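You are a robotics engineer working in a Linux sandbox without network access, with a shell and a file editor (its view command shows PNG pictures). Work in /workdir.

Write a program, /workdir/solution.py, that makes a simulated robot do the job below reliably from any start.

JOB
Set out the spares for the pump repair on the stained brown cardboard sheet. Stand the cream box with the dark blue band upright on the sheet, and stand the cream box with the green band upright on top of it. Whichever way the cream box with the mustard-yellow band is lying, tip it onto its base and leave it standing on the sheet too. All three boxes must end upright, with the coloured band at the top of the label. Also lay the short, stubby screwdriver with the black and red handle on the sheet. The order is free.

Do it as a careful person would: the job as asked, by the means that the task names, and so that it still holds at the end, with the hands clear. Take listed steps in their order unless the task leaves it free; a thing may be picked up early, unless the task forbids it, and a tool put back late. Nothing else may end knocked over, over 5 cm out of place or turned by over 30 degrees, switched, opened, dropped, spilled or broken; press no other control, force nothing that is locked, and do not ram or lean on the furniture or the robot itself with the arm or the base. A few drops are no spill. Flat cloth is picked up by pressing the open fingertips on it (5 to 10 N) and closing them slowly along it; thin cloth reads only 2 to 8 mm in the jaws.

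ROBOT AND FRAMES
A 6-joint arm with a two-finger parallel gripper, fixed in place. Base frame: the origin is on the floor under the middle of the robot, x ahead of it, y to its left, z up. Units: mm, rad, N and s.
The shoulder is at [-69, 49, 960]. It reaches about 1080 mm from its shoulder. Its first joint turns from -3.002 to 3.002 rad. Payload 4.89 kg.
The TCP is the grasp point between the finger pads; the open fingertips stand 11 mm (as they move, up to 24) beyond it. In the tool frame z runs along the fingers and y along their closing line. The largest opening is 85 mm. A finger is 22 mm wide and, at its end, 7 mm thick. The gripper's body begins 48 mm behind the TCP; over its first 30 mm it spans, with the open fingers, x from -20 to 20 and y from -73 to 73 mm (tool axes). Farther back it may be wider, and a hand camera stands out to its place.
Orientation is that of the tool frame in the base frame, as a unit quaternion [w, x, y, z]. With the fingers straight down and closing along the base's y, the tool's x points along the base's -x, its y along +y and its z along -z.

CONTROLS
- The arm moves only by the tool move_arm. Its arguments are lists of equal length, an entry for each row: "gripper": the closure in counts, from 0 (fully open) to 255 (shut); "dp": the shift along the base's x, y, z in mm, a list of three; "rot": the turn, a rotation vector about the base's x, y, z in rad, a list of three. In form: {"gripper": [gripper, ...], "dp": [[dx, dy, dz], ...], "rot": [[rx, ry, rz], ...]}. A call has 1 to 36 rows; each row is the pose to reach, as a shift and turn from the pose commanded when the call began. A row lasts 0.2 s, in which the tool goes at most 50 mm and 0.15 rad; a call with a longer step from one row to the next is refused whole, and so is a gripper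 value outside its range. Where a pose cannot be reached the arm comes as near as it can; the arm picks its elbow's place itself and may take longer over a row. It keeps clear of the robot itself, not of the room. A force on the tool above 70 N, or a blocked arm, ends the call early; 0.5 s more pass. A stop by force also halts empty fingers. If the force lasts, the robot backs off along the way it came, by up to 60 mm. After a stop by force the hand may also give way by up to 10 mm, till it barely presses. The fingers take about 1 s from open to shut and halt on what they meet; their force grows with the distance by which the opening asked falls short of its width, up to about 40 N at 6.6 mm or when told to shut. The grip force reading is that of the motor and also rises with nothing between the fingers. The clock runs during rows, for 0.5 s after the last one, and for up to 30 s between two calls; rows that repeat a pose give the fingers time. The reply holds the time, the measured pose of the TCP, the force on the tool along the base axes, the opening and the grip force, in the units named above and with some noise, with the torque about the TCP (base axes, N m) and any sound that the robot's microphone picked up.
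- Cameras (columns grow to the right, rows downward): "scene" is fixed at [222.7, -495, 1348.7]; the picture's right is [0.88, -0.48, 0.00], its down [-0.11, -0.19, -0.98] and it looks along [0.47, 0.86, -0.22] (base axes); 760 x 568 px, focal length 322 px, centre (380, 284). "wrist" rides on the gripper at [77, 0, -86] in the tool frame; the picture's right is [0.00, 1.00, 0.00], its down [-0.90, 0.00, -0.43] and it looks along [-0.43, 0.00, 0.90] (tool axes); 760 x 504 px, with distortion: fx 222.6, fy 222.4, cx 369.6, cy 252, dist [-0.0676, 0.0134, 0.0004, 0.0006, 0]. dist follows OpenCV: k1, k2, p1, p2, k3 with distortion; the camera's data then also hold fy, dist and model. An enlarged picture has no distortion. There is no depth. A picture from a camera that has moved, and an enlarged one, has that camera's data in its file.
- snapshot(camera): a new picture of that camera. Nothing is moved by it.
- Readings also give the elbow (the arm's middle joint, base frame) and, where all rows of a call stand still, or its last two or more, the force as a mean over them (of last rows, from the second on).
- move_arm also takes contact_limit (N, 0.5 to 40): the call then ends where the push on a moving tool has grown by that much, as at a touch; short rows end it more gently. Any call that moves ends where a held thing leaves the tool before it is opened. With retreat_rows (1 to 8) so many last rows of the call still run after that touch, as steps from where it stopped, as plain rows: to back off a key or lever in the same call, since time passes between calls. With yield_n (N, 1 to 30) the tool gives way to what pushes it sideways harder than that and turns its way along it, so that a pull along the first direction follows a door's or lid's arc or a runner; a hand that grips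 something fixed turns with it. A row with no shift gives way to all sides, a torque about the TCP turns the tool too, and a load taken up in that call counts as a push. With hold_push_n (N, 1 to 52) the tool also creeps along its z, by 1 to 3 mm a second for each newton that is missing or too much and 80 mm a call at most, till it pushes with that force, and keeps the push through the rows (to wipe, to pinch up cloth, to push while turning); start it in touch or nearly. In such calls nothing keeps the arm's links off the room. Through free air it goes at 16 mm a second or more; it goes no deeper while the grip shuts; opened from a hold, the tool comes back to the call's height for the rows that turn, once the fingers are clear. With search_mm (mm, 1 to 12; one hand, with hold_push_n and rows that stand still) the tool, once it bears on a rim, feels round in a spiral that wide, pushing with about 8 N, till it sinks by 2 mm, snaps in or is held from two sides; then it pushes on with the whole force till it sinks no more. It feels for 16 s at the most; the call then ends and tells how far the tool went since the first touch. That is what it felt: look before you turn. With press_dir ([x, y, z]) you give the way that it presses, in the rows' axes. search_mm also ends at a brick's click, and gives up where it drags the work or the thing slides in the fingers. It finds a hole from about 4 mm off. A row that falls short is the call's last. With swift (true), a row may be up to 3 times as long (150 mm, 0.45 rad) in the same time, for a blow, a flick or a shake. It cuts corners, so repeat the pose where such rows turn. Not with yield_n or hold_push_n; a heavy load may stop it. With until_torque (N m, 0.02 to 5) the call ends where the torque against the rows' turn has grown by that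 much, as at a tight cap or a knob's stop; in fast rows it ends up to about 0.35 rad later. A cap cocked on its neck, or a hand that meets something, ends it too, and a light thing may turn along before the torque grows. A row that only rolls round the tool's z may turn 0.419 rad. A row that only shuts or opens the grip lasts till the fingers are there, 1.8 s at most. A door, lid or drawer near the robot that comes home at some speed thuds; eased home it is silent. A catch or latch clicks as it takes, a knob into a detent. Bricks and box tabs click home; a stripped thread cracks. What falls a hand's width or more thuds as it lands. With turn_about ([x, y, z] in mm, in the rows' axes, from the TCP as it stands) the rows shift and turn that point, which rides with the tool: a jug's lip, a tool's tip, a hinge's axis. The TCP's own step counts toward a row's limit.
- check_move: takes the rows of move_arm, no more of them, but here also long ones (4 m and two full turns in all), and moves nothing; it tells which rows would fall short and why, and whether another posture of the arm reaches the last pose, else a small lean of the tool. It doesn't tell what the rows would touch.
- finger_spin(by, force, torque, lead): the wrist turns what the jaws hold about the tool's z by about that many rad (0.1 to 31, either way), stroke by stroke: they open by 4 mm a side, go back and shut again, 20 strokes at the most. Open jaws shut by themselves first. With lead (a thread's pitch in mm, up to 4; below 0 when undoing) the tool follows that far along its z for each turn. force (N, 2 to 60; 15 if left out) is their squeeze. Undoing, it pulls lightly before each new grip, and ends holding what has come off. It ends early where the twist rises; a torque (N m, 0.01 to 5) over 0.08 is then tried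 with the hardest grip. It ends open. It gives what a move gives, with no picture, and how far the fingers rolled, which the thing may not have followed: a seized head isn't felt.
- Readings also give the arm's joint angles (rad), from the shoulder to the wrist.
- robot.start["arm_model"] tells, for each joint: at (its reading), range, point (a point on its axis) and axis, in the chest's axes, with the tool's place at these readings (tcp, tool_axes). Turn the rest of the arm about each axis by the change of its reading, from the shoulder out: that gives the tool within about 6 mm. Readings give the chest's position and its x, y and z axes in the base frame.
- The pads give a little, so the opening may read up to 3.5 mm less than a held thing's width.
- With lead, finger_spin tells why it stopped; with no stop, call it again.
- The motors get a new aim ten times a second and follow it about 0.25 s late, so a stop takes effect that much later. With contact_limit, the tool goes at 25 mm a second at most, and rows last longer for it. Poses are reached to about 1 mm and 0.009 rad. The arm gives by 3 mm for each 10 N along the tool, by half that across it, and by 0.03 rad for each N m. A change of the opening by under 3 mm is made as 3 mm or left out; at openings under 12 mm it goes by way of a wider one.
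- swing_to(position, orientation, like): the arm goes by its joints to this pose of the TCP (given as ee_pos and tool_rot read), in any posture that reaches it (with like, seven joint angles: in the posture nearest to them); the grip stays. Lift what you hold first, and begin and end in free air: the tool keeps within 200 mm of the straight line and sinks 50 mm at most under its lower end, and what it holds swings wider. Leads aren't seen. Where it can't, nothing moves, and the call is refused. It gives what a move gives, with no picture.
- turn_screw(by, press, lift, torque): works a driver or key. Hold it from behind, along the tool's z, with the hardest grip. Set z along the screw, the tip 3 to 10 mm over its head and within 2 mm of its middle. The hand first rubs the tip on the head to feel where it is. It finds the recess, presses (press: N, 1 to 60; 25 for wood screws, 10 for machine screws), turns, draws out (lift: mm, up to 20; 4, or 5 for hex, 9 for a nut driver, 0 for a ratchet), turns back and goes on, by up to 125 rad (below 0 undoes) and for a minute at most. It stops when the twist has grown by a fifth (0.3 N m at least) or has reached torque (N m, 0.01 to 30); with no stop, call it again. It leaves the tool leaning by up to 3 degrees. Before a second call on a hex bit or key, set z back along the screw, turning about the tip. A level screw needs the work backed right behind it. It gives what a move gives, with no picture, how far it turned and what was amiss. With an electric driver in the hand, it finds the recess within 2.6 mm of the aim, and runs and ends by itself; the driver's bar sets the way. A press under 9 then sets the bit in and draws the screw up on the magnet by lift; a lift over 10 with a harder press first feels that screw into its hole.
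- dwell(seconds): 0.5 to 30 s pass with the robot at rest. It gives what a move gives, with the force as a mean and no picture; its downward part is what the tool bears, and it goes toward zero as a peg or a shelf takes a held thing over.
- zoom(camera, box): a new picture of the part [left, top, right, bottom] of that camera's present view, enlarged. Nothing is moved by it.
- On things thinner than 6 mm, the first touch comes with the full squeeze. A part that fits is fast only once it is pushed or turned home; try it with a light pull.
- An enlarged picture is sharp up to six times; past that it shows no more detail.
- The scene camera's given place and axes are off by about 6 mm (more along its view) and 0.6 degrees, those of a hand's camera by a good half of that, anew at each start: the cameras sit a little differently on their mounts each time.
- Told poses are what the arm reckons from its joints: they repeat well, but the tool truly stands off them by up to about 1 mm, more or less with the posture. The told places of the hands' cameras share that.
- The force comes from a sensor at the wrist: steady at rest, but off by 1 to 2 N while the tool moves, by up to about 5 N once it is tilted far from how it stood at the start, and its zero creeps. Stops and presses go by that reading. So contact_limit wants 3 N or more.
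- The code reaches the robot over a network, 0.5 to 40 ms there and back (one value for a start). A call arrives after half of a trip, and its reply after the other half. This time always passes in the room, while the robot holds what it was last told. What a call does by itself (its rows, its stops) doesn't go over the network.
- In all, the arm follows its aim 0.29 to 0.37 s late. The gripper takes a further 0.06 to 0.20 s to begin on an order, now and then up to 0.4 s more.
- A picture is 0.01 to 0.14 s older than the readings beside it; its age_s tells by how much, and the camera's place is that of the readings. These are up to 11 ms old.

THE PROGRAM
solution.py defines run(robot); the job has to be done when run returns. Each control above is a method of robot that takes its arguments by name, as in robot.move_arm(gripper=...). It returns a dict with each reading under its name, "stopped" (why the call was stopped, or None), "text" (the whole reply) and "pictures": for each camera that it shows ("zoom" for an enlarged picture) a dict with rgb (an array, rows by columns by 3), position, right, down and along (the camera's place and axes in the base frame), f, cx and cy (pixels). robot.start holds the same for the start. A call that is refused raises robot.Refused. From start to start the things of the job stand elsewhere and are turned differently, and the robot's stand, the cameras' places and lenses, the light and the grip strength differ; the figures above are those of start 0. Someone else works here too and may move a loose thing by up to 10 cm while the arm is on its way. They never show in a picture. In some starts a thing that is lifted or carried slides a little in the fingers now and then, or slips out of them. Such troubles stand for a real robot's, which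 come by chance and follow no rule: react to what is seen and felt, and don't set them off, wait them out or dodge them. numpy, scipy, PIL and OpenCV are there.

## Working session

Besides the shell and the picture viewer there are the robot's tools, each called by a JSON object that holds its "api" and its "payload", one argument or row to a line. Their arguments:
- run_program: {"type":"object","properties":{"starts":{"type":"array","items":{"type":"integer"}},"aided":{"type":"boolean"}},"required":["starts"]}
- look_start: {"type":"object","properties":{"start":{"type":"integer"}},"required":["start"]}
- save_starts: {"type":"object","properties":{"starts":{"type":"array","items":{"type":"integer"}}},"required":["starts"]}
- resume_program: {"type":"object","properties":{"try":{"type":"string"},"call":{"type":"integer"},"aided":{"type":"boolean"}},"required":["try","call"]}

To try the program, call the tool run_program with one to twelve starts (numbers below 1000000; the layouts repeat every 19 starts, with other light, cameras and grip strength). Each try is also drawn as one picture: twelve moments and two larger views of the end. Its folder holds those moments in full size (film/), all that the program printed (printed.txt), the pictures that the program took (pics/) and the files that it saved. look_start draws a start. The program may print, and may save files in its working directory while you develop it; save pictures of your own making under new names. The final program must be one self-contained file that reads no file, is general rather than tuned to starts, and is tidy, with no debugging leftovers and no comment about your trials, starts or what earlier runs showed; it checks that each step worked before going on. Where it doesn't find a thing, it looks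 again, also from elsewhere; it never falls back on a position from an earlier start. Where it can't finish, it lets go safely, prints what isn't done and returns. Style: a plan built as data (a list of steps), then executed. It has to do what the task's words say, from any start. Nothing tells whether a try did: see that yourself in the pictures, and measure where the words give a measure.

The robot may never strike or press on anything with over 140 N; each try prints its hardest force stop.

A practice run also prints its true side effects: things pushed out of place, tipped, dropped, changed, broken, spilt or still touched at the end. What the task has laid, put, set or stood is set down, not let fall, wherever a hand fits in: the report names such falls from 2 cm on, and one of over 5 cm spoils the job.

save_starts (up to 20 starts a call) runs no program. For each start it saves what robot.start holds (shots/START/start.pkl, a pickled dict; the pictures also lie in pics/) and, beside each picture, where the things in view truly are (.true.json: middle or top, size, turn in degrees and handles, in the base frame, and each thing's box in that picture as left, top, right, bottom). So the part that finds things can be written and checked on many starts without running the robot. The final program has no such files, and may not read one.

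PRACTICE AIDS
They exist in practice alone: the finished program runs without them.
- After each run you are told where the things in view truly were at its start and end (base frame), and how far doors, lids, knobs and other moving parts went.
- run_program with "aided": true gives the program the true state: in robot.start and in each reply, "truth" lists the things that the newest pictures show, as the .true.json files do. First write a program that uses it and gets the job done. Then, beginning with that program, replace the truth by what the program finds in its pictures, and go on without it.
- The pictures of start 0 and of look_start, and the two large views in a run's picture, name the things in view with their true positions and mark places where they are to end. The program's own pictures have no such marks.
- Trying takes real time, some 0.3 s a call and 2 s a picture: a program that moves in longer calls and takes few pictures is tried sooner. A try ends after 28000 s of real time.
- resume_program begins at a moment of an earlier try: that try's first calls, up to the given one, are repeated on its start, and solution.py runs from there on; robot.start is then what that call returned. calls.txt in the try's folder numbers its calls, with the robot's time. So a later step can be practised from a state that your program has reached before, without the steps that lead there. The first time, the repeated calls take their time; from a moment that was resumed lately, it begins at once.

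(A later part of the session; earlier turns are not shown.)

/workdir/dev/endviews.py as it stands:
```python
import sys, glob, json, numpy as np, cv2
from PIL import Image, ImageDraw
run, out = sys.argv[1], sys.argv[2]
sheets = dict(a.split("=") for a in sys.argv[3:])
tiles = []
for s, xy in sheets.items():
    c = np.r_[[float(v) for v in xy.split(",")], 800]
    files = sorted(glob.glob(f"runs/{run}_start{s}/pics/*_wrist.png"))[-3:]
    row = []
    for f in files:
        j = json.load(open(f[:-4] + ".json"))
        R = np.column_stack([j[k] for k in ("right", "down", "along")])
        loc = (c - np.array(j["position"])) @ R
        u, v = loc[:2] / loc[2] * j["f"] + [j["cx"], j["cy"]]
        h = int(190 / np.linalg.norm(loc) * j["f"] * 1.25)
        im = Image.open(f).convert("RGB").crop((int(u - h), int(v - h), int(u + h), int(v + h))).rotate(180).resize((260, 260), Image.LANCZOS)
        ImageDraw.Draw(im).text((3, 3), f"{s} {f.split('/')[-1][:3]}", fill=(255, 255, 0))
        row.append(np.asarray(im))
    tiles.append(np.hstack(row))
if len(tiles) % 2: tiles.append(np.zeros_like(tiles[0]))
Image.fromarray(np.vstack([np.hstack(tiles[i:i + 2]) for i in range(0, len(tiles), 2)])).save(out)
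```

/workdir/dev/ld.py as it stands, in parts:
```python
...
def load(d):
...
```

```bash
cd /workdir && sed -n 400,800p solution.py
```

```text
        return Pose(box.p + twist[:3], turn(twist[3:]) @ box.R)

    amounts = np.zeros(len(freedom))
    for reach in reaches:
        matches = [(view, *edge_matches(view, moved(amounts), others, reach)) for view in views]
        strength = np.concatenate([m[4] for m in matches])

        def misses(a):
            pose = moved(a)
            return np.concatenate([((view.pixels(pose.out(EDGE_POINTS[index])) - found) * normal).sum(1)
                                   for view, index, found, normal, _ in matches])

        base, step = misses(amounts), np.zeros(len(freedom))
        slope = np.column_stack([misses(amounts + 0.01 * e) - base for e in np.eye(len(freedom))]) / 0.01
        for scale in (0.6 * reach, 0.4 * reach, 0.3 * reach, 0.3 * reach):
            weight = strength / (1 + ((base + slope @ step) / scale) ** 2) ** 2
            normal_matrix = slope.T @ (slope * weight[:, None]) + 10 * np.eye(len(freedom))
            step = -np.linalg.solve(normal_matrix, slope.T @ (base * weight) + 10 * amounts)
        amounts = amounts + step
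    return moved(amounts)


def held_freedom(hand):
    """What is unknown of a box between the pads: it can slide and pivot on them."""
    return np.kron(np.eye(2), hand.R.T) * np.array([[12], [1.5], [12], [0.015], [0.25], [0.015]])


def top_candidates(views, area, z, half):
    """Places and headings at which a level cream rectangle at height z shows best in all views."""
    cell = 4.0
    xs, ys = (np.arange(lo, hi, cell) for lo, hi in zip(*area))
    points = grid(xs, ys, [z]).reshape(len(xs), len(ys), 3)
    cream, count, tensor = np.ones(points.shape[:2], np.float32), 0, 0
    for view in views:
        uv = view.pixels(points)
        seen = (sample(view.free, uv) > 0.99).astype(np.float32)
        cream = np.minimum(cream, np.maximum(sample(view.cream, uv), 1 - seen))
        tone = sample(view.tone, uv)
        gx, gy = (cv2.Sobel(tone, cv2.CV_32F, *d, scale=0.25) for d in ((0, 1), (1, 0)))
        moments = np.dstack([(gx * gx).sum(2), (gx * gy).sum(2), (gy * gy).sum(2)])
        tensor = tensor + moments * (seen / (moments[..., 0] + moments[..., 2] + 0.03))[..., None]
        count = count + seen
    tensor = cv2.GaussianBlur((tensor / np.maximum(count, 1)[..., None]).astype(np.float32), (0, 0), 0.6)
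    cream *= count > 0
    centres = np.argwhere(cv2.blur(cream, (13, 13)) > 0.55)
    if not len(centres):
        return []
    spots, scores, angles = np.linspace(-0.85, 0.85, 7), [], np.arange(0, np.pi, np.pi / 30)
    for angle in angles:
        axes = turn(UP * angle)[:2, :2]

        def at(image, local):
            return sample(image, (centres[:, None] + local * half @ axes.T / cell)[..., ::-1])

        sides = []
        for local, (nx, ny) in ((grid([1], spots), axes[:, 0]), (grid(spots, [1]), axes[:, 1])):
            sides += [at(tensor, sign * local).mean(1) @ [nx * nx, 2 * nx * ny, ny * ny] for sign in (-1, 1)]
        scores.append(np.prod(np.array(sides) + 0.08, 0) ** 0.25 * at(cream, grid(spots, spots)).mean(1))
    best_angle, best, found = np.argmax(scores, 0), np.max(scores, 0), []
    while best.max() > 0.2 and len(found) < 5:
        k = np.argmax(best)
        found.append((best[k], points[tuple(centres[k])], angles[best_angle[k]]))
        best[np.linalg.norm(centres - centres[k], axis=1) * cell < 25] = 0
    return found


def without(things, thing):
    return [other for other in things if other is not thing]


def boxes_overlap(a, b):
    return block_distance(a.into(b.out(grid(*[np.linspace(-1, 1, 5)] * 3) * BOX_HALF)), BOX_HALF).min() < -10


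def raised(box, bench):
    return box.p[2] - half_height(box) > bench + 45


def stands_on(top, box):
    return (abs(top.p[2] - half_height(top) - box.p[2] - half_height(box)) < 12
            and np.linalg.norm((top.p - box.p)[:2]) < 70)


def find_support(views, top, bench, others, expected):
    """The box under a raised one, found by its sides, with its score."""
    foot = top.p - UP * half_height(top)
    resting = RESTING[0] if foot[2] - bench > 102 else RESTING[1]
    level = top.R[:, np.argmin(np.abs(top.R[2]))]
    guesses = [Pose(foot + [dx, dy, -np.abs(resting[2]) @ BOX_HALF], turn(UP * (bearing(level) + angle)) @ resting)
               for dx, dy, angle in grid(*[np.arange(-27, 28, 9)] * 2, [0, np.pi / 2])]
    guesses += [box for box in expected if stands_on(top, box)]
    fits = [fit_box(views, guess, others, RESTING_FREEDOM, (4, 3, 2)) for guess in guesses]
    return max(((edge_score(views, fit, others), fit) for fit in fits), key=lambda pair: pair[0])


def find_boxes(views, area, bench, expected):
    """Up to three boxes that rest on the bench or on each other; which is which is left open."""
    guesses = []
    for level, resting in itertools.product((0, 90, 110), RESTING):
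        half = np.abs(resting) @ BOX_HALF
        z = bench + SHEET_THICKNESS / 2 + level + 2 * half[2]
        for score, top, angle in top_candidates(views, area, z, half[:2]):
            guesses.append((score, Pose(top - UP * half[2], turn(UP * angle) @ resting)))
    guesses.sort(key=lambda pair: -pair[0])
    fits = [fit_box(views, guess, [], RESTING_FREEDOM, (5, 4, 3, 2))
            for guess in expected + [guess for _, guess in guesses[:16]]]
    boxes = []
    while fits and len(boxes) < len(BOXES):
        scores = [box_score(views, fit, boxes) for fit in fits]
        if max(scores) < GOOD_FIT:
            break
        boxes.append(fits[int(np.argmax(scores))])
        fits = [fit for fit in fits if not boxes_overlap(fit, boxes[-1])]
    for top in [box for box in boxes if raised(box, bench)]:
        boxes = [box for box in boxes if not stands_on(top, box)]
        score, support = find_support(views, top, bench, boxes, expected)
        boxes = boxes + [support] if score > SURE_FIT else [box for box in boxes if box is not top]
    boxes = [fit_box(views, box, without(boxes, box), RESTING_FREEDOM, (3, 2)) for box in boxes]
    return sorted(boxes, key=lambda box: -box_score(views, box, without(boxes, box)))[:len(BOXES)]


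def read_band(views, box, others):
    """Which box this is, and its pose with the band at the top of the label; None if not seen."""
    best, strongest = None, 0.18
    for half_turn in HALF_TURNS:
        pose, tints, weights = Pose(box.p, box.R @ half_turn), [], []
        for view in views:
            band, label = (sample(view.chroma, view.pixels(points[view.shows(points, others)]))
                           for points in (pose.out(BAND_POINTS), pose.out(LABEL_POINTS)))
            rims = pose.out(grid([0], [-BOX_HALF[1]], [38, 55]))
            width = np.linalg.norm(np.subtract(*view.pixels(rims)))
            facing = unit(rims[0] - view.camera.p) @ pose.R[:, 1]
            if facing > 0.2 and width > 3.5 and min(len(band), len(label)) >= 8:
                tints.append(np.median(band, 0) - np.median(label, 0))
                weights.append((facing * width) ** 2)
        tint = np.average(tints, 0, weights) if tints else np.zeros(2)
        for name, (low, high) in BAND_HUES.items():
            if low < bearing(tint) % (2 * np.pi) < high and np.linalg.norm(tint) > strongest:
                best, strongest = (name, pose), np.linalg.norm(tint)
    return best


def name_boxes(views, found, known):
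    """Tell the boxes apart by their bands, or else by where they were. Also gives the others."""
    named, unread = {}, []
    for box in found:
        band = read_band(views, box, without(found, box))
        if band and band[0] not in named:
            named[band[0]] = band[1]
        else:
            unread.append(box)
    for distance in (20, 120):
        for box, name, half_turn in itertools.product(unread, BOXES, HALF_TURNS):
            pose = Pose(box.p, box.R @ half_turn)
            if (name in known and name not in named and any(box is other for other in unread)
                    and pose.near(known[name], distance, 0.8) and abs(pose.p[2] - known[name].p[2]) < 9):
                named[name], unread = pose, without(unread, box)
    return named, unread


def refit_held_box(view, held, others):
    """A held box's pose in the tool frame, which may have changed by sliding or pivoting."""
    hand, best, best_score = view.hand, held, 0.6
    for pivot, slide in grid([0, -0.2, 0.2, -0.45, 0.45], [0, 12, 25]):
        guess = (hand @ Pose(np.zeros(3), turn(Y * pivot)) @ held).shifted(-UP * slide)
        fit = fit_box([view], guess, others, held_freedom(hand), (14, 8, 5, 3, 2))
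        score = edge_score([view], fit, others)
        if score > best_score + 0.03:
            best, best_score = hand.inverse() @ fit, score
        if best_score > 0.85:
            break
    return best


# ------------------------------------------------------- finding the screwdriver and the sheet

# The handle's outline as (x, radius, whether it is red up to the next point), and the shaft's x.
HANDLE = np.array([(-22, 0, 1), (-21.5, 7, 1), (-19.5, 12, 1), (-16.5, 15, 1), (-11.5, 16.3, 0), (-6, 16.6, 0),
                   (0, 16.6, 0), (8, 16, 0), (14, 14.5, 0), (20, 12.3, 1), (24, 12.6, 1), (28.5, 12.4, 1),
                   (30, 10.5, 1), (30.2, 4, 1)])
SHAFT = np.arange(46.0, 71, 4)
AROUND_DRIVER = 52 * heading(np.arange(28) * np.pi / 14)
MAYBE_DRIVER, SURE_DRIVER = 0.35, 0.58


def driver_scores(views, places, z, boxes):
    """From 0 to 1, for each row (x, y, heading): how well the pictures show the screwdriver there."""
    centre = np.c_[places[:, :2], np.full(len(places), z)][:, None]
    axis = heading(places[:, 2:])
    ring, angle = grid(np.arange(len(HANDLE) - 1), np.arange(10) * np.pi / 5).T
    start, end = HANDLE[ring.astype(int)], HANDLE[ring.astype(int) + 1]
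    (x, r, _), (dx, dr, _), is_red = (start + end).T[..., None] / 2, (end - start).T[..., None], start[:, 2]
    total, weights = 0, 0
    for view in views:
        side = unit(np.cross(axis, view.camera.p - centre))
        outward = np.cos(angle)[:, None] * np.cross(side, axis) + np.sin(angle)[:, None] * side
        points = centre + x * axis + r * outward
        to_eye, to_bulge = unit(view.camera.p - points), centre + 2 * axis - points
        ahead = np.maximum((to_bulge * to_eye).sum(2), 0)
        clear = ramp(np.sqrt((to_bulge ** 2).sum(2) - ahead ** 2), 14, 16.5)
        uv = view.pixels(points)
        area = np.maximum(((dx * outward - dr * axis) * r * to_eye).sum(2), 0) * clear * sample(view.free, uv)
        red, black = ((sample(image, uv) * area) @ part / (area @ part + 1e-6)
                      for image, part in ((view.red, is_red), (view.black, 1 - is_red)))

        def along(image, xs, across):
            return sample(image, view.pixels(centre + xs[:, None] * axis + across * side))

        def shaft_stands_out(image, fully):
            middle, left, right = (along(image, SHAFT, across) for across in (0, -7, 7))
            contrast = np.minimum(np.linalg.norm(middle - left, axis=2), np.linalg.norm(middle - right, axis=2))
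            return ramp(contrast, 0.05, fully).mean(1)

        beside = np.minimum(*(along(view.black + view.red, HANDLE[4:10, 0], d).mean(1) for d in (-23, 23)))
        around = view.pixels(centre + AROUND_DRIVER)
        on_bench = sample(view.backdrop * view.free, around).sum(1) / (sample(view.free, around).sum(1) + 1e-6)
        goes_on = ramp(sample(view.red, around).max(1), 0.4, 0.8)
        score = (np.sqrt(red * black) * (1 - 0.6 * beside) * (1 - 0.6 * goes_on) * ramp(on_bench, 0.3, 0.6)
                 * (0.65 + 0.2 * shaft_stands_out(view.tone, 0.45) + 0.2 * shaft_stands_out(view.chroma, 0.3)))
        in_frame = ((around > 0) & (around < view.free.shape[::-1])).all((1, 2))
        weight = in_frame & view.shows(centre + np.array([[-20], [10]]) * axis, boxes).all(1)
        weight = weight / np.linalg.norm(view.camera.p - centre[:, 0], axis=1) ** 2
        total, weights = total + score * weight, weights + weight
    return total / np.maximum(weights, 1e-12)


def driver_sightings(views, area, z, boxes, expected=None):
    """Where the screwdriver may lie, as (score, pose) with the likeliest first. It is sought round
    each red patch, and where it is expected, which is given a little credit."""
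    patches = []
    for view in views:
        centres = cv2.connectedComponentsWithStats((view.red > 0.8).astype(np.uint8))[3][1:]
        for point in onto_plane(view.camera, view.local_rays(centres), z + 5) if len(centres) else ():
            inside = (point[:2] > area[0]).all() and (point[:2] < area[1]).all()
            if inside and all(np.linalg.norm(point - other) > 8 for other in patches):
                patches.append(point)
    along, angle = grid([-18, 27], np.arange(0, 2 * np.pi, np.pi / 12)).T
    guesses = []
    for x, y, _ in patches[:80]:
        places = np.c_[x - along * np.cos(angle), y - along * np.sin(angle), angle]
        scores = driver_scores(views, places, z, boxes).reshape(2, -1)
        guesses += [(row.max(), places[k * len(row) + np.argmax(row)]) for k, row in enumerate(scores)]
    starts = [place for _, place in sorted(guesses, key=lambda pair: -pair[0])[:8]]
    fits = []
    for place in starts + ([np.r_[expected.p[:2], bearing(expected.R[:, 0])]] if expected else []):
        for step in (5, 4, 3, 2, 2, 1, 1, 0.5):
            places = place + grid(*[[0, -step, step]] * 3) * [1, 1, 0.04]
            scores = driver_scores(views, places, z, boxes)
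            place = places[np.argmax(scores)]
        pose = Pose(np.array([*place[:2], z]), yawed(place[2]))
        fits.append((scores.max() + (0.08 if expected and pose.near(expected, 12, 0.4) else 0), pose))
    sightings = []
    for score, pose in sorted(fits, key=lambda pair: -pair[0]):
        if score > MAYBE_DRIVER and all(np.linalg.norm(pose.p - other.p) > 70 for _, other in sightings):
            sightings.append((score, pose))
    return sightings


def driver_near(view, was, boxes):
    """The screwdriver's pose from a close view of where it was; None if it is not there."""
    sightings = driver_sightings([view], (was.p[:2] - 130, was.p[:2] + 130), was.p[2], boxes, was)
    return sightings[0][1] if sightings and sightings[0][0] > SURE_DRIVER else None


class Region:
    """A level patch, kept as the distance to its outline, positive inside."""
    CELL = 2.5

    def __init__(self, mask, corner):
        self.pose = Pose(corner, np.eye(3))
        mask = np.pad(mask[1:-1, 1:-1], 1)
        inside, outside = ndimage.distance_transform_edt(mask), ndimage.distance_transform_edt(~mask)
        self.field = ((inside - outside + np.where(mask, -0.5, 0.5)) * self.CELL).astype(np.float32)

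    @classmethod
    def cells(cls, area, z):
        xs, ys = (np.arange(lo, hi, cls.CELL) for lo, hi in zip(*area))
        return grid(xs, ys, [z]).reshape(len(xs), len(ys), 3)

    def depth(self, points):
        return sample(self.field, self.pose.into(points)[..., 1::-1] / self.CELL)

    def points(self, least, most=np.inf, stride=1):
        """Points of the patch whose depth lies in the given range."""
        field = self.field[::stride, ::stride]
        cells = np.argwhere((field >= least) & (field <= most)) * stride * self.CELL
        return self.pose.out(np.c_[cells, np.zeros(len(cells))])


def mosaic(views, colour, cells, boxes, blend=np.mean):
    """One of the views' colour maps laid over a grid of points, and where any view shows them."""
    values, seen = np.zeros(cells.shape[:2], np.float32), np.zeros(cells.shape[:2], bool)
    for strip in np.array_split(np.arange(len(cells)), len(cells) // 50 + 1):
        layers = np.ma.array([sample(getattr(view, colour), view.pixels(cells[strip])) for view in views],
                             mask=[~view.shows(cells[strip], boxes) for view in views])
        values[strip], seen[strip] = blend(layers, axis=0).filled(0), layers.count(0) > 0
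    return values, seen


def find_sheet(views, area, bench, boxes):
    """The largest brown patch at the bench's height, if it is seen whole; else None."""
    cells = Region.cells(area, bench + SHEET_THICKNESS)
    brown, seen = mosaic(views, "brown", cells, boxes)
    labels, count = ndimage.label(ndimage.binary_opening(brown > 0.55, iterations=2))
    if not count:
        return None
    mask = ndimage.binary_fill_holes(labels == 1 + np.argmax(np.bincount(labels.ravel())[1:]))
    rim = ndimage.binary_dilation(mask, iterations=3) & ~mask
    if mask.sum() * Region.CELL ** 2 < 20000 or seen[rim].mean() < 0.95:
        return None
    return Region(mask, cells[0, 0])


def track_sheet(views, sheet, boxes):
    """The motion that takes the sheet's outline to where the pictures show it; None if they don't."""
    rim = np.vstack([sheet.points(1, 12, 2), sheet.points(-12, -1, 2)])[::2]
    sign, middle = np.sign(sheet.depth(rim)), rim.mean(0)
    cells = Region.cells((rim.min(0)[:2] - 140, rim.max(0)[:2] + 140), middle[2])
    brown, seen = mosaic(views, "brown", cells, boxes)
    evidence = np.dstack([(2 * brown - 1) * seen, seen]).astype(np.float32)

    def motion(m):
        return Pose(middle + [m[0], m[1], 0], turn(UP * m[2])) @ Pose(-middle, np.eye(3))

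    def agreement(m):
        votes, count = sample(evidence, (motion(m).out(rim) - cells[0, 0])[:, 1::-1] / Region.CELL).T
        return votes @ sign / max(count.sum(), 0.35 * len(rim))

    def refine(m):
        simplex = m + np.vstack([np.zeros(3), np.diag([4, 4, 0.03])])
        return minimize(lambda v: -agreement(v), m, method="Nelder-Mead", options={"initial_simplex": simplex}).x

    best = refine(np.zeros(3))
    if agreement(best) < 0.7 and len(views) > 1:
        shifts = np.arange(-120, 121, 12)
        best = refine(max(grid(shifts, shifts, np.arange(-0.6, 0.61, 0.1)), key=agreement))
    return motion(best) if agreement(best) > 0.6 else None


def find_clutter(views, area, bench, sheet, things):
    """The bench's top as far as it is seen, and the parts of it that other things cover."""
    cells = Region.cells(area, bench)
    boxes = [pose for name, pose in things.items() if name != DRIVER]
    teal, seen = mosaic(views, "teal", cells, boxes, np.max)
    bare = (teal > 0.5) | (sheet.depth(cells) > -8)
    top = np.zeros(bare.shape, np.uint8)
    wide = ndimage.binary_opening(bare, iterations=6).astype(np.uint8)
    cv2.fillConvexPoly(top, cv2.convexHull(cv2.findNonZero(wide)), 1)
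    covered = ndimage.binary_erosion(top, iterations=6) & seen & ~bare
    for name, pose in things.items():
        covered[covered] = distance_from(name, pose, cells[covered]) > 12
    return Region(top > 0, cells[0, 0]), Region(covered, cells[0, 0])


# ------------------------------------------------------------------------------------ the arm

UPPER_ARM, FOREARM, WRIST_LINK, HAND_LENGTH, TOOL_OFFSET, FOREARM_OFFSET = 425, 392, 100, 242, 134, 7
JOINT_RANGES = np.array([(-2.9, 2.9), (-0.15, 1.85), (-1.0, 2.6), (-1.05, 4.65), (0.35, 2.8), (-2.95, 2.95)])
HAND_DOWN = turn(Y * np.pi)
CAMERA_PLACE = np.array([77.0, 0.0, -86.0])
FULLY_OPEN = 85.3
ROWS_PER_CALL = 36


def hand_spheres(opening):
    """Spheres (x, y, z, radius) in the tool frame that cover the fingers, the body and the camera."""
    side, tip = opening / 2, finger_reach(opening)
    finger = np.vstack([grid([-7, 7], [side + 4], [tip - 4, tip - 20], [4]),
                        [(0, side + 10, tip - 42, 14), (0, side + 8, -66, 22)]])
    return np.vstack([finger, finger * [1, -1, 1, 1], grid([0], [0], [-118, -165, -210], [45]),
                      [(0, 0, -72, 24), (-50, 0, -88, 24), (83, 0, -98, 26)]])


class Arm:
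    """The robot's arm and gripper: what they can reach, and moving them."""

    def __init__(self, robot):
        self.robot = robot
        self.root = np.array(robot.start["chest position"]) + robot.start["arm_model"]["point"][0]
        self.asked = FULLY_OPEN
        self._read(robot.start)

    def _read(self, reply):
        w, x, y, z = reply["tool_rot"]
        self.hand = Pose(np.array(reply["ee_pos"], float), Rotation.from_quat([x, y, z, w]).as_matrix())
        self.opening, self.squeeze = reply["grip_width"], reply["grasp_force"]

    def posture(self, hand):
        """For hand poses: the joint angles, the room left to the limits of reach (in mm, negative
        beyond them), and spheres that cover the wrist and forearm, as centres and radii."""
        x, y, z = np.moveaxis(hand.R, -1, 0)
        wrist = hand.p - HAND_LENGTH * z - self.root
        radius = np.maximum(np.hypot(wrist[..., 0], wrist[..., 1]), TOOL_OFFSET + 1)
        swing = bearing(wrist) - np.arcsin(TOOL_OFFSET / radius)
        ahead, across = heading(swing), heading(swing + np.pi / 2)
        link = unit(np.cross(z, across) + 1e-9)
        end = wrist - WRIST_LINK * link
        out, height = (end * ahead).sum(-1), end[..., 2]
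        span = np.hypot(out, height)
        elbow = np.arccos(np.clip((span ** 2 - UPPER_ARM ** 2 - FOREARM ** 2) / (2 * UPPER_ARM * FOREARM), -1, 1))
        shoulder = np.arctan2(out, height) - np.arctan2(FOREARM * np.sin(elbow), UPPER_ARM + FOREARM * np.cos(elbow))
```

```bash
cd /workdir && sed -n 800,1180p solution.py
```

```text
        shoulder = np.arctan2(out, height) - np.arctan2(FOREARM * np.sin(elbow), UPPER_ARM + FOREARM * np.cos(elbow))
        joints = np.stack([swing, shoulder, elbow,
                           shoulder + elbow + np.arctan2(link[..., 2], (link * ahead).sum(-1)),
                           np.arccos(np.clip((z * across).sum(-1), -1, 1)),
                           np.arctan2((y * link).sum(-1), -(x * link).sum(-1))], -1)
        room = 200 * np.minimum(joints - JOINT_RANGES[:, 0], JOINT_RANGES[:, 1] - joints).min(-1)
        room = np.minimum(room, np.minimum(UPPER_ARM + FOREARM - 6 - span, radius - 260))
        near = UPPER_ARM * (np.sin(shoulder)[..., None] * ahead + np.cos(shoulder)[..., None] * UP)
        far = end + (FOREARM_OFFSET - TOOL_OFFSET) * across
        centres = [wrist, end, (end + far) / 2] + [far + share * (near - far) for share in (0, 0.2, 0.4, 0.6, 0.8)]
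        return joints, room, np.stack(centres, -2) + self.root, np.full(len(centres), 50.0)

    def counts(self):
        return int(np.clip(round(255 * (1 - self.asked / FULLY_OPEN)), 0, 255))

    def send(self, poses, **options):
        """Pass through the poses, a row each. Tells whether a touch ended the move early."""
        leeway = 30 if "hold_push_n" in options else 12
        while len(poses.p):
            turns = turn_between(self.hand.R, poses.R[:ROWS_PER_CALL])
            rows = int(np.argmax(np.r_[np.linalg.norm(turns, axis=1) > 2.5, True]))
            try:
                reply = self.robot.move_arm(gripper=[self.counts()] * rows, rot=turns[:rows].tolist(),
                                            dp=(poses.p[:rows] - self.hand.p).tolist(), **options)
            except self.robot.Refused as refusal:
                raise Trouble(f"a move was refused: {refusal}") from None
            self._read(reply)
            if reply["stopped"] and "as was asked" in reply["stopped"]:
                return True
            if reply["stopped"] or not self.hand.near(poses[rows - 1], leeway, 0.1):
                raise Trouble(reply["stopped"] or "the arm fell short of a pose")
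            poses = poses[rows:]
        return False

    def straight(self, goal, step=15, **options):
        shift, twist = goal.p - self.hand.p, turn_between(self.hand.R, goal.R)
        rows = int(max(np.linalg.norm(shift) / step, np.linalg.norm(twist) / 0.08)) + 1
        share = np.arange(1, rows + 1)[:, None] / rows
        return self.send(Pose(self.hand.p + share * shift, turn(share * twist) @ self.hand.R), **options)

    def set_opening(self, opening):
        self.asked = opening
        self._read(self.robot.move_arm(gripper=[self.counts()] * 3, dp=[[0, 0, 0]] * 3, rot=[[0, 0, 0]] * 3))

    def close(self, grip):
        """Shut the fingers until they press as hard as wanted. The gripper makes no small changes,
        so each tighter try starts from a wider opening."""
        self.set_opening(grip.touching)
        for _ in range(3):
            if self.squeeze > 0.75 * grip.squeeze or self.asked <= grip.least:
                return
            more = max(self.opening - self.asked, 1) * (grip.squeeze / max(self.squeeze, 0.1) - 1)
            tighter = max(self.asked - min(more, 3), grip.least)
            self.set_opening(self.opening + 4)
            self.set_opening(tighter)


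# ----------------------------------------------------------------------------------- planning

BACK_OFF = 75.0     # how far behind a grip the open hand starts and ends
TIPPING_OPENING = 60.0
IMPOSSIBLE = 1000   # the cost of what must not be chosen
FOOTPRINT = {name: outside_of(name) for name in (*BOXES, DRIVER)}


@dataclass
class Grip:
    """How a thing is handled."""
    open: float         # the opening on the way in
    touching: float     # the opening that just holds it
    least: float        # the least opening to ask for
    squeeze: float      # the force in N that holds it unharmed
    hover: float        # the height at which it is carried


GRIPS = {DRIVER: Grip(52, 31, 24, 18, 22), **dict.fromkeys(BOXES, Grip(FULLY_OPEN, 67.3, 62, 9, 38))}


class Scene:
    """What is known of the bench and the things on it."""

    def __init__(self, bench):
        self.bench = bench
        self.sheet = self.top = self.clutter = None
        self.things = {}

    def boxes(self, but=None):
        return [pose for name, pose in self.things.items() if name not in (DRIVER, but)]

    def surface(self, points):
        on_sheet = self.sheet.depth(points) > 0 if self.sheet else np.zeros(points.shape[:-1])
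        return self.bench + SHEET_THICKNESS * on_sheet

    def ground(self, points):
        """The surface with the clutter on it, which is taken to be about as high as it is wide."""
        if not self.clutter:
            return self.surface(points) + 120
        return self.surface(points) + np.clip(2.5 * self.clutter.depth(points), 0, 120)

    def clearance(self, centres, radii, but=None):
        """How far sets of spheres stay from the things, and how far above the ground."""
        gaps = [distance_from(name, pose, centres) for name, pose in self.things.items() if name != but]
        gap = np.min(gaps, 0) if gaps else np.full(centres.shape[:-1], 500.0)
        return (gap - radii).min(-1), (centres[..., 2] - radii - self.ground(centres)).min(-1)

    def margin_on_sheet(self, name, pose):
        """How far a thing is from the sheet's edge, or from the bench's if the sheet overhangs it."""
        outline = pose.out(FOOTPRINT[name])
        return np.minimum(self.sheet.depth(outline), self.top.depth(outline) + 10).min(-1)

    def box_on(self, name):
        """The box that stands on the named one, if any."""
        return next((other for other in BOXES if name in BOXES and other != name and other in self.things
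                     and stands_on(self.things[other], self.things[name])), None)

    def frame_of(self, support):
        return self.sheet.pose if support == SHEET else self.things.get(support, Pose(np.zeros(3), np.eye(3)))

    def rest(self, name, pose):
        """Note a thing's pose, set level on what bears it."""
        if name == DRIVER:
            R, z = yawed(bearing(pose.R[:, 0])), self.surface(pose.p) + DRIVER_RADIUS
        else:
            axis = pose.R[:, np.argmax(np.abs(pose.R[2]))]
            R = turn(np.cross(axis * np.sign(axis[2]), UP)) @ pose.R
            under = [box.p[2] + half_height(box) for box in self.boxes(but=name) if stands_on(pose, box)]
            z = max(under or self.surface(pose.out(0.6 * block_points(BOX_HALF, 3)))) + np.abs(R[2]) @ BOX_HALF
        self.things[name] = Pose(np.array([*pose.p[:2], z]), R)

    def follow_sheet(self, views, boxes):
        """If the sheet has moved, move it in mind with what is on it. Tells whether it is seen."""
        motion = track_sheet(views, self.sheet, boxes)
        if motion and np.abs(motion.out(self.sheet.points(0, 3)) - self.sheet.points(0, 3)).max() > 10:
            self.things = {name: motion @ pose if self.sheet.depth(pose.p) > 0 else pose
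                           for name, pose in self.things.items()}
            self.sheet.pose = motion @ self.sheet.pose
        return motion is not None

    def has_done(self, name, support):
        pose = self.things.get(name)
        if pose is None or (name in BOXES and pose.R[2, 2] < 0.99):
            return False
        if support == SHEET:
            return not raised(pose, self.bench) and self.margin_on_sheet(name, pose) > 0
        return (self.has_done(support, dict(PLAN)[support]) and self.box_on(support) == name
                and np.linalg.norm((pose.p - self.things[support].p)[:2]) < 12)


@dataclass
class Load:
    """A thing in the hand, with its pose in the tool frame."""
    name: str
    held: Pose


def room_for(arm, scene, hand, opening, but=None, load=None):
    """For hand poses: joint angles, and the room to the limits of reach, to things and to the ground."""
    joints, reach, centres, radii = arm.posture(hand)
    spheres = hand_spheres(opening)
    if load:
        points = load.held.out(FOOTPRINT[load.name])
        spheres = np.vstack([spheres, np.c_[points, np.zeros(len(points))]])
    centres = np.concatenate([centres, hand.out(spheres[:, :3])], -2)
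    return joints, reach, *scene.clearance(centres, np.r_[radii, spheres[:, 3]], load.name if load else but)


def lean_and_yaw(R):
    """A hand's orientation as a lean away from straight down, after a turn about the vertical."""
    axis = np.cross(R[:, 2], UP)
    lean = unit(axis + 1e-12) * np.arctan2(np.linalg.norm(axis), -R[2, 2])
    return lean, bearing((turn(-lean) @ R @ HAND_DOWN.T)[:, 0])


class Route:
    """A path in three legs to a pose of the hand, clear of everything. A held thing is kept low and
    over the bench."""

    def __init__(self, arm, scene, goal, load=None):
        self.arm, self.scene, self.load = arm, scene, load
        self.ends = np.array([arm.hand.p, goal.p])
        (lean_a, yaw_a), (lean_b, yaw_b) = lean_and_yaw(arm.hand.R), lean_and_yaw(goal.R)
        change = arm.posture(goal)[0] - arm.posture(arm.hand)[0]
        within_range = change[0] - change[5]
        self.leans, self.yaws = (lean_a, lean_b - lean_a), (yaw_a, within_range + wrap(yaw_b - yaw_a - within_range))
        self.length = np.linalg.norm(goal.p - arm.hand.p) + 100 * (abs(self.yaws[1]) + np.linalg.norm(self.leans[1]))
        for effort in (120, 500):
            self.bends = self._search(effort)
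            _, reach, gap, height = room_for(arm, scene, self._poses(self.bends, np.linspace(0, 3, 120)), arm.opening,
                                             load=load)
            if all(room.min() >= min(least, room[0] - 2, room[-1] - 2) for room, least in
                   ((reach, 0), (gap, 8), (height, 5))):
                return
        raise Trouble("there is no clear way for the arm")

    def _poses(self, bends, along):
        """Poses at the given places (0 to 3) along routes. A route's two bends each hold a shift
        from the straight line, and how far the lean and the turn are ahead of an even pace."""
        share = along[:, None] / 3
        offset = shortfall(np.abs(along[:, None] - [1, 2]), 1) @ bends
        lean, yaw = np.moveaxis(np.clip(share + offset[..., 3:] / 300, 0, 1), -1, 0)
        return Pose(self.ends[0] + share * (self.ends[1] - self.ends[0]) + offset[..., :3],
                    turn(self.leans[0] + lean[..., None] * self.leans[1])
                    @ yawed(self.yaws[0] + yaw * self.yaws[1]) @ HAND_DOWN)

    @staticmethod
    def _steps(poses, turn_weight):
        turned = np.linalg.norm(np.diff(poses.R, axis=-3), axis=(-2, -1)) / np.sqrt(2)
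        return np.linalg.norm(np.diff(poses.p, axis=-2), axis=-1), turn_weight * turned

    def _cost(self, bends):
        poses = self._poses(bends, np.linspace(0, 3, 28))
        _, reach, gap, height = room_for(self.arm, self.scene, poses, self.arm.opening, load=self.load)
        keep_gap, keep_height = (38, GRIPS[self.load.name].hover) if self.load else (70, 130)
        rate = (1 + 36 * shortfall(gap / keep_gap, 1) ** 2 + 16 * shortfall(height / keep_height, 1) ** 2
                + sum(shortfall(room, least) ** 2 for room, least in ((reach, 8), (gap, 12), (height, 12))))
        if self.load:
            over_bench = self.scene.top.depth((poses @ self.load.held).p)
            rate += np.maximum(height - keep_height - 5, 0) / 50 + (shortfall(over_bench, 80) / 25) ** 2
        return ((rate[:, 1:] + rate[:, :-1]) * np.hypot(*self._steps(poses, 100))).sum(1)

    def _search(self, count):
        """The cheapest bends, by drawing ever closer round the best so far."""
        random = np.random.default_rng(count)
        best = np.zeros((1, 2, 5))
        mean, spread = best[0] + [0, 0, 0.15 * self.length, 0, 0], np.full((2, 5), min(0.3 * self.length + 10, 130))
        for _ in range(14):
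            drawn = np.vstack([best, mean + spread * random.standard_normal((count, 2, 5))])
            best = drawn[np.argsort(self._cost(drawn))[:count // 8]]
            mean, spread = best.mean(0), 0.75 * best.std(0) + 0.3 * spread
        return best[0]

    def rows(self, step, short_by=0.0):
        """Poses to send, with an eased start and stop; they may end short of the goal."""
        along = np.linspace(0, 3, 241)
        poses = self._poses(self.bends, along)
        gone = np.r_[0, np.cumsum(np.maximum(*self._steps(poses, step / 0.11)))]
        total = gone[np.argmax(np.linalg.norm(poses.p - poses.p[-1], axis=1) <= short_by) if short_by else -1]
        count = int(total / step) + 4
        pace = np.minimum(np.minimum(np.arange(count) + 1, count - np.arange(count)), 3)
        return self._poses(self.bends, np.interp(total * np.cumsum(pace) / pace.sum(), gone, along))


def viewpoint(arm, scene, aim, azimuth, elevation, distance):
    """A hand pose within reach whose camera looks at a point as nearly as asked."""
    options = grid(np.linspace(-1.2, 1.2, 13), np.arange(0.7, 1.6, 0.08), [0.7, 0.85, 1, 1.15], [0, np.pi])
    swing, dip, scale, roll = options.T
    R = yawed(azimuth + swing) @ turn(np.outer(dip - np.pi / 2, Y)) @ HAND_DOWN @ yawed(roll)
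    hands = Pose(aim - (distance * scale)[:, None] * R[..., 2] - R @ CAMERA_PLACE, R)
    _, reach, gap, height = room_for(arm, scene, hands, FULLY_OPEN)
    cost = (swing * np.cos(dip)) ** 2 + 0.1 * swing ** 2 + (dip - elevation) ** 2 + (scale - 1) ** 2 + 0.05 * roll
    return hands[np.argmin(cost + (shortfall(reach, 20) + shortfall(gap, 80) + shortfall(height, 100)) / 20)]


def box_grips():
    """Hand poses in a box's axes: across its thickness, from every side, no deeper than the pads."""
    angle, roll = grid(np.arange(24) * np.pi / 12, [0, np.pi]).T
    R = turn(np.outer(angle, Y)) @ HAND_DOWN @ yawed(roll)
    return Pose(np.zeros((len(R), 3)), R).backed((np.abs(R[..., 2]) @ BOX_HALF - 20)[:, None])


def driver_grips():
    """Hand poses in the screwdriver's axes, across the handle. The fingertips stay higher than the
    sheet's edge, as far as that leaves them enough hold."""
    pitch, roll, flip = grid(np.linspace(-0.9, 0.9, 13), np.linspace(-0.36, 0.36, 9), [0, np.pi]).T
    R = turn(np.outer(roll, X)) @ turn(np.outer(pitch, Y)) @ HAND_DOWN @ yawed(flip)
    tips = np.max([np.abs(R[:, 2]) @ [11, opening / 2 + 6, finger_reach(opening)]
                   for opening in (GRIPS[DRIVER].open, 2 * DRIVER_RADIUS)], 0)
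    least, wanted = ((tips + gap - DRIVER_RADIUS) / -R[:, 2, 2] for gap in (2, SHEET_THICKNESS + 2.5))
    back = np.maximum(least, np.minimum(wanted, finger_reach(2 * DRIVER_RADIUS) - 6))
    return Pose(np.zeros((len(R), 3)), R).backed(back[:, None])


def choose_grip(arm, scene, name, goals, goal_costs, failed):
    """The best grip for taking a thing to one of the goals, and that goal; None if there is none."""
    def costs(hands):
        total = 25 * np.arccos(np.clip(-hands.R[..., 2, 2], -1, 1)) ** 2
        for poses in (hands.backed(BACK_OFF), hands.shifted(UP * GRIPS[name].hover), hands):
            joints, reach, gap, height = room_for(arm, scene, poses, GRIPS[name].open, but=name)
            total = total + shortfall(reach, 12) / 3 + (shortfall(gap, 22) / 4) ** 2 + shortfall(height, 6)
            total = total + IMPOSSIBLE * ((reach < 0) | (gap < 2)) + 10 * shortfall(2.5, np.abs(joints[..., 5]))
        return total + IMPOSSIBLE * (hands.R[..., 2, 2] > -0.45), joints[..., 5]

    grips = driver_grips() if name == DRIVER else box_grips()
    taking, roll = costs(scene.things[name] @ grips)
    taking += 0.5 * np.abs(roll - arm.posture(arm.hand)[0][5]) + 60 * grips.R[:, 2, 1] ** 2
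    for grip in failed:
        taking += 12 * (np.linalg.norm(turn_between(grip.R, grips.R), axis=1) < 0.25)
    best = [k for k in np.argsort(taking)[:16] if taking[k] < IMPOSSIBLE]
    if not best:
        return None
    leaving, end_roll = costs(goals[:, None] @ grips[best])
    total = taking[best] + leaving + np.abs(end_roll - roll[best]) + goal_costs[:, None]
    goal, grip = np.unravel_index(np.argmin(total), total.shape)
    return (grips[best[grip]], goals[goal]) if total[goal, grip] < IMPOSSIBLE else None


def tipping_path(arm, scene, name):
    """For a box that lies on a face, too wide for the jaws: the poses of a hand whose fingertips
    bear on it near a long edge and draw it over onto its side. None if there is no room."""
    box, best, least = scene.things[name], None, 40
    for side, lean, roll in grid([-1, 1], [0.55, 0.3], [0, np.pi]):
        ahead = side * box.R[:, 0]
        hinge, axis = box.p + BOX_HALF[0] * ahead - BOX_HALF[1] * UP, np.cross(UP, ahead)
        R = yawed(bearing(ahead)) @ turn(Y * lean) @ HAND_DOWN @ yawed(roll)
        tips = hinge + turn(np.outer(np.linspace(0, 1.15, 30), axis)) @ ((2 * BOX_HALF[1] + 6) * UP - 18 * ahead)
        path = Pose(tips, np.tile(R, (len(tips), 1, 1))).backed(finger_reach(TIPPING_OPENING))
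        tipped = Pose(hinge, turn(axis * np.pi / 2)) @ box.shifted(-hinge)
        _, reach, gap, _ = room_for(arm, scene, path, TIPPING_OPENING, but=name)
        beside = scene.clearance(tipped.out(FOOTPRINT[name]), 0, but=name)[0]
        cost = (5 * shortfall(reach.min(), 8) + 2 * shortfall(gap.min(), 22) + shortfall(beside, 38)
                + shortfall(scene.top.depth(tipped.p), 110) - lean)
        if cost < least:
            best, least = path, cost
    return best


def crowding(name, other, gap):
    """The cost of too small a gap between two things; boxes need room for the fingers."""
    return (shortfall(gap, 20 if DRIVER in (name, other) else 38) / 4) ** 2 + IMPOSSIBLE * (gap < 8)


def free_places(scene, name, points, resting, costs):
    """The best places for a thing over the given points, two headings at each, with their costs."""
    turns = yawed(np.arange(36) * np.pi / 18) @ resting
    lift = DRIVER_RADIUS if name == DRIVER else np.abs(resting[2]) @ BOX_HALF
    points = np.c_[points[:, :2], scene.surface(points) + lift]

    def cost_of(R):
        places = Pose(points, np.tile(R, (len(points), 1, 1)))
        outlines = places.out(FOOTPRINT[name])
        return (costs(places) + shortfall((outlines[..., 2] - scene.ground(outlines)).min(1), 0) / 2
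                + sum(crowding(other, name, distance_from(other, pose, outlines).min(1))
                      for other, pose in scene.things.items() if other != name))

    cost = np.column_stack([cost_of(R) for R in turns])
    point, yaw = np.repeat(np.arange(len(points)), 2), np.argsort(cost)[:, :2].ravel()
    best = np.argsort(cost[point, yaw])[:220]
    return Pose(points[point[best]], turns[yaw[best]]), cost[point, yaw][best]


def places_on_sheet(scene, name, root):
    """Places well within the sheet that leave room for what is still to come. Labels face the
    robot, and the far end is filled first, so that nothing is carried over what is set out."""
    points = scene.sheet.points(30, stride=4)
    middle = points.mean(0)
    onward = unit((middle - np.mean([pose.p for pose in scene.things.values()], 0)) * [1, 1, 0])

    def places_for(thing):
        def costs(places):
            margin = scene.margin_on_sheet(thing, places)
            askew = 0 if thing == DRIVER else wrap(bearing(places.R[..., 1]) - bearing(middle - root))
            ahead = (places.p - middle) @ onward if thing == name else 0
            return (shortfall(margin, 22) / 3) ** 2 + IMPOSSIBLE * (margin < 4) + 6 * askew ** 2 - ahead / 40

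        return free_places(scene, thing, points, np.eye(3), costs)

    def crowdings(i, j):
        outlines = places[j].out(FOOTPRINT[things[j]])
        gaps = [distance_from(things[i], places[i][k], outlines).min(1) for k in range(len(costs[i]))]
        return crowding(things[i], things[j], np.array(gaps))

    things = [name] + [other for other, on in PLAN if on == SHEET and other != name and not scene.has_done(other, on)]
    places, costs = zip(*[places_for(thing) for thing in things])
    with_each = [costs[j] + crowdings(0, j) for j in range(1, len(things))]
    if len(with_each) == 2:
        between = crowdings(1, 2)
        later = np.array([(first[:, None] + between + second).min() for first, second in zip(*with_each)])
    else:
        later = sum(cost.min(1) for cost in with_each)
    return places[0], costs[0] + np.minimum(later, 200)


def places_nearby(scene, name, resting):
    """Places to put a box aside, wholly on the bench or wholly on the sheet."""
    here = scene.things[name].p
    points = here + grid(*[np.arange(-200, 201, 20)] * 2, [0])

    def costs(places):
        depth = scene.sheet.depth(places.out(FOOTPRINT[name]))
        return (np.linalg.norm((places.p - here)[:, :2], axis=1) / 30 + 30 * (np.abs(np.sign(depth).mean(1)) < 1)
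                + IMPOSSIBLE * (scene.top.depth(places.p) < 70))
```

```bash
cd /workdir && cmp solution.py runs/035_start900001/solution.py && cmp solution.py runs/034_start100/solution.py && echo same file
python dev/endviews.py 035 /tmp/e4.png 112=575,212 113=681,176 114=681,318 115=540,176 116=681,176 117=681,247
python dev/endviews.py 035 /tmp/e5.png 118=681,176 5003=575,141 20011=681,176 77777=681,318 314159=610,176 900001=610,318
for s in 115 314159 900001; do echo $s $(ls runs/035_start$s/pics | grep wrist.png | cut -c1-3); done
```

```text
same file
115 000 002 005 008 010 013 016 019 022 025 029 032 034 038 043 045 048 051 054 060 063 065 069 074 076 079 082 085 091 097 100 102 105 108 114 116 120 124 127 129 131 135 140 143 145 148 153 155 157
314159 000 002 005 008 010 013 016 019 025 028 030 034 039 041 044 047 050 056 063 065 068 070 074 077 080 086 089 091 095 099 102 104 107 110 116 118 120 124 128 131 133 135 139 144 147 149 152 157 159 161
900001 000 002 005 008 010 013 016 019 022 026 029 031 035 040 042 045 048 051 057 060 062 066 071 073 075 078 084 086 088 091 094 100 102 105 108 113 115 117 120 123 128 131 133 136 141 143 145
```

View /tmp/e4.png

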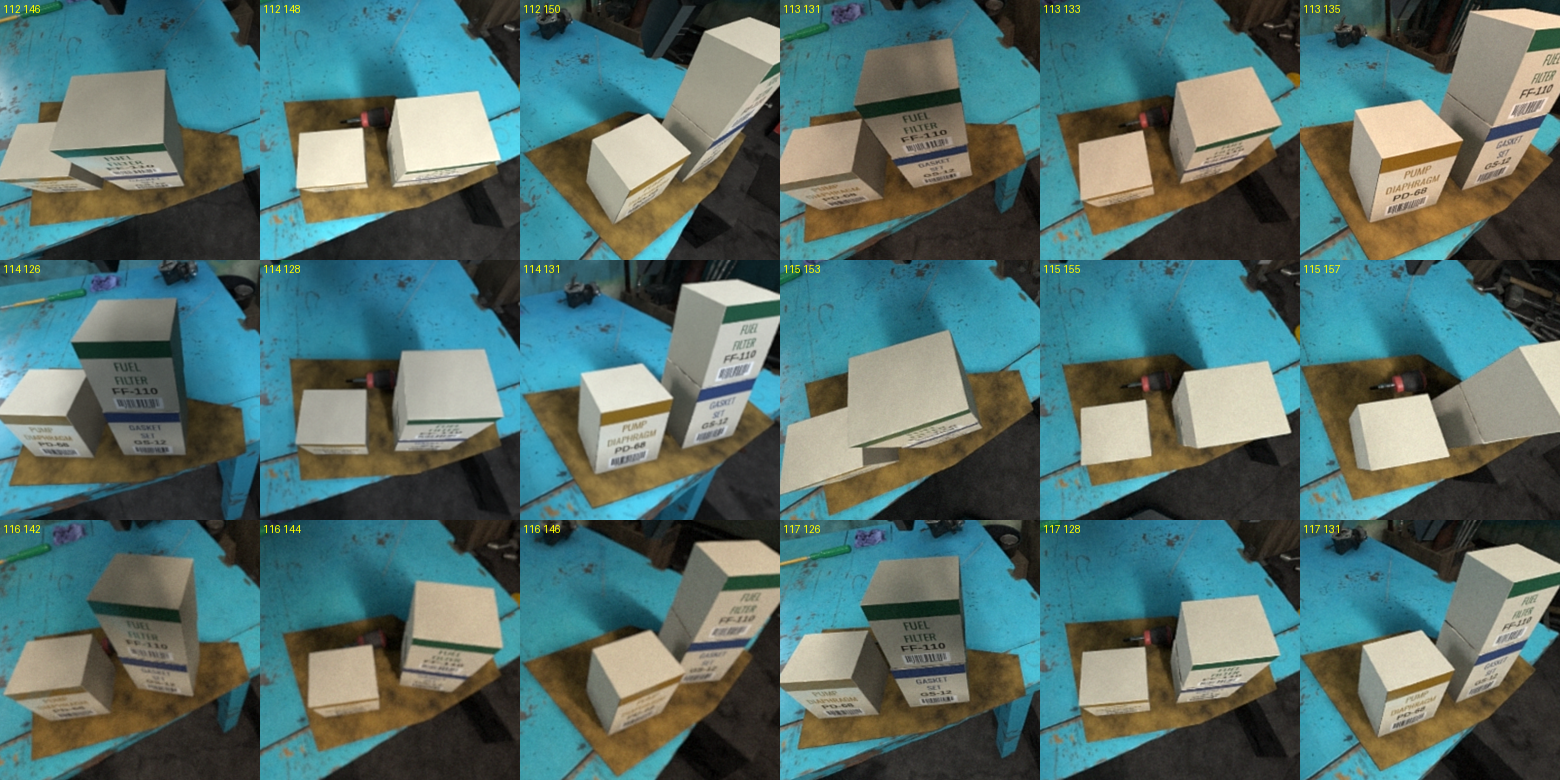

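View /tmp/e5.png

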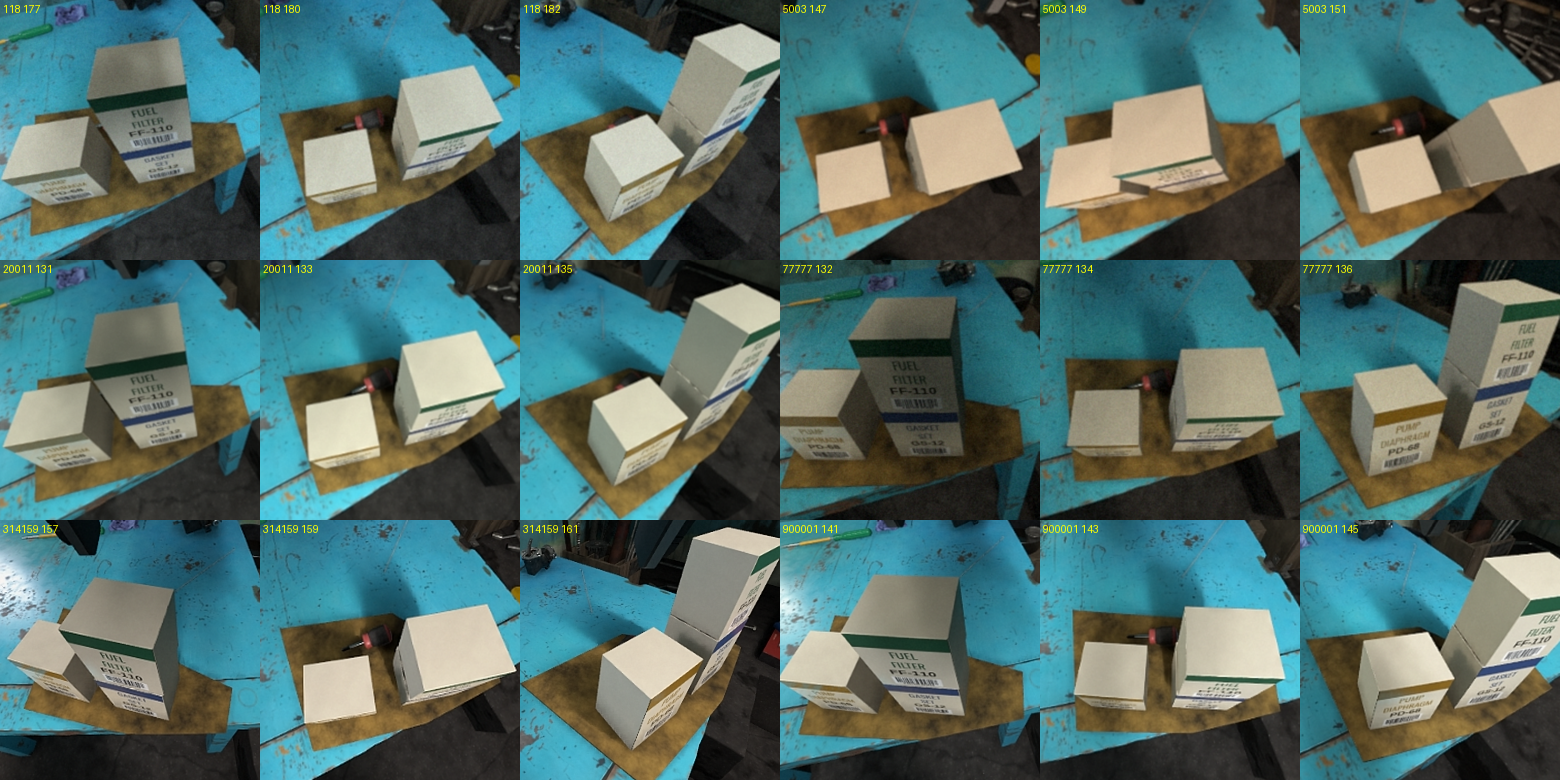

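```bash
cd /workdir && python - <<'EOF'
from PIL import Image, ImageDraw
import numpy as np, glob, json
tiles=[]
for run,s,c in (("034",101,(530,130,860)),("035",115,(495,160,860)),("035",5003,(530,130,860))):
    j=json.load(open(f"runs/{run}_start{s}/pics/000_scene.json"))
    R=np.column_stack([j[k] for k in ("right","down","along")]); l=(np.array(c)-j["position"])@R
    im=Image.open(sorted(glob.glob(f"runs/{run}_start{s}/film/*.png"))[-1]).convert("RGB")
    k=im.size[0]/(2*j["cx"])
    u,v=(l[:2]/l[2]*j["f"]+[j["cx"],j["cy"]])*k; h=85*k
    t=im.crop((int(u-h),int(v-h),int(u+h),int(v+h))).resize((480,480),Image.LANCZOS)
    ImageDraw.Draw(t).text((3,3),str(s),fill=(255,255,0)); tiles.append(np.asarray(t))
Image.fromarray(np.hstack(tiles)).save('/tmp/e6.png')
rows={115:['079','082','085','091','097'],314159:['047','050','056','063','065'],900001:['073','075','078','084','086']}
for s in (112,5003,116):
    print(s,[p.split('/')[-1][:3] for p in sorted(glob.glob(f"runs/035_start{s}/pics/*_wrist.png"))])
out=[]
for s,ns in rows.items():
    r=[]
    for n in ns:
        im=Image.open(f"runs/035_start{s}/pics/{n}_wrist.png").convert("RGB").resize((342,227),Image.LANCZOS)
        ImageDraw.Draw(im).text((3,3),f"{s} {n}",fill=(255,255,0))
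        r.append(np.asarray(im))
    out.append(np.hstack(r))
Image.fromarray(np.vstack(out)).save('/tmp/e7.png')
EOF
```

```text
112 ['000', '002', '005', '007', '010', '013', '015', '018', '021', '024', '027', '033', '036', '038', '042', '047', '049', '052', '055', '058', '064', '067', '069', '073', '078', '080', '082', '085', '088', '094', '096', '099', '102', '107', '109', '111', '114', '117', '120', '122', '124', '128', '133', '136', '138', '141', '146', '148', '150']
5003 ['000', '002', '005', '008', '010', '013', '016', '020', '024', '027', '030', '034', '037', '039', '043', '048', '050', '053', '056', '059', '065', '068', '070', '074', '079', '081', '083', '086', '089', '095', '097', '100', '103', '108', '110', '112', '115', '118', '121', '123', '125', '129', '134', '137', '139', '142', '147', '149', '151']
116 ['000', '002', '005', '008', '010', '013', '016', '019', '022', '026', '028', '031', '034', '040', '042', '045', '048', '051', '057', '060', '062', '066', '071', '073', '075', '078', '081', '085', '087', '089', '092', '095', '101', '103', '105', '109', '114', '116', '118', '121', '124', '129', '132', '134', '137', '142', '144', '146']
```

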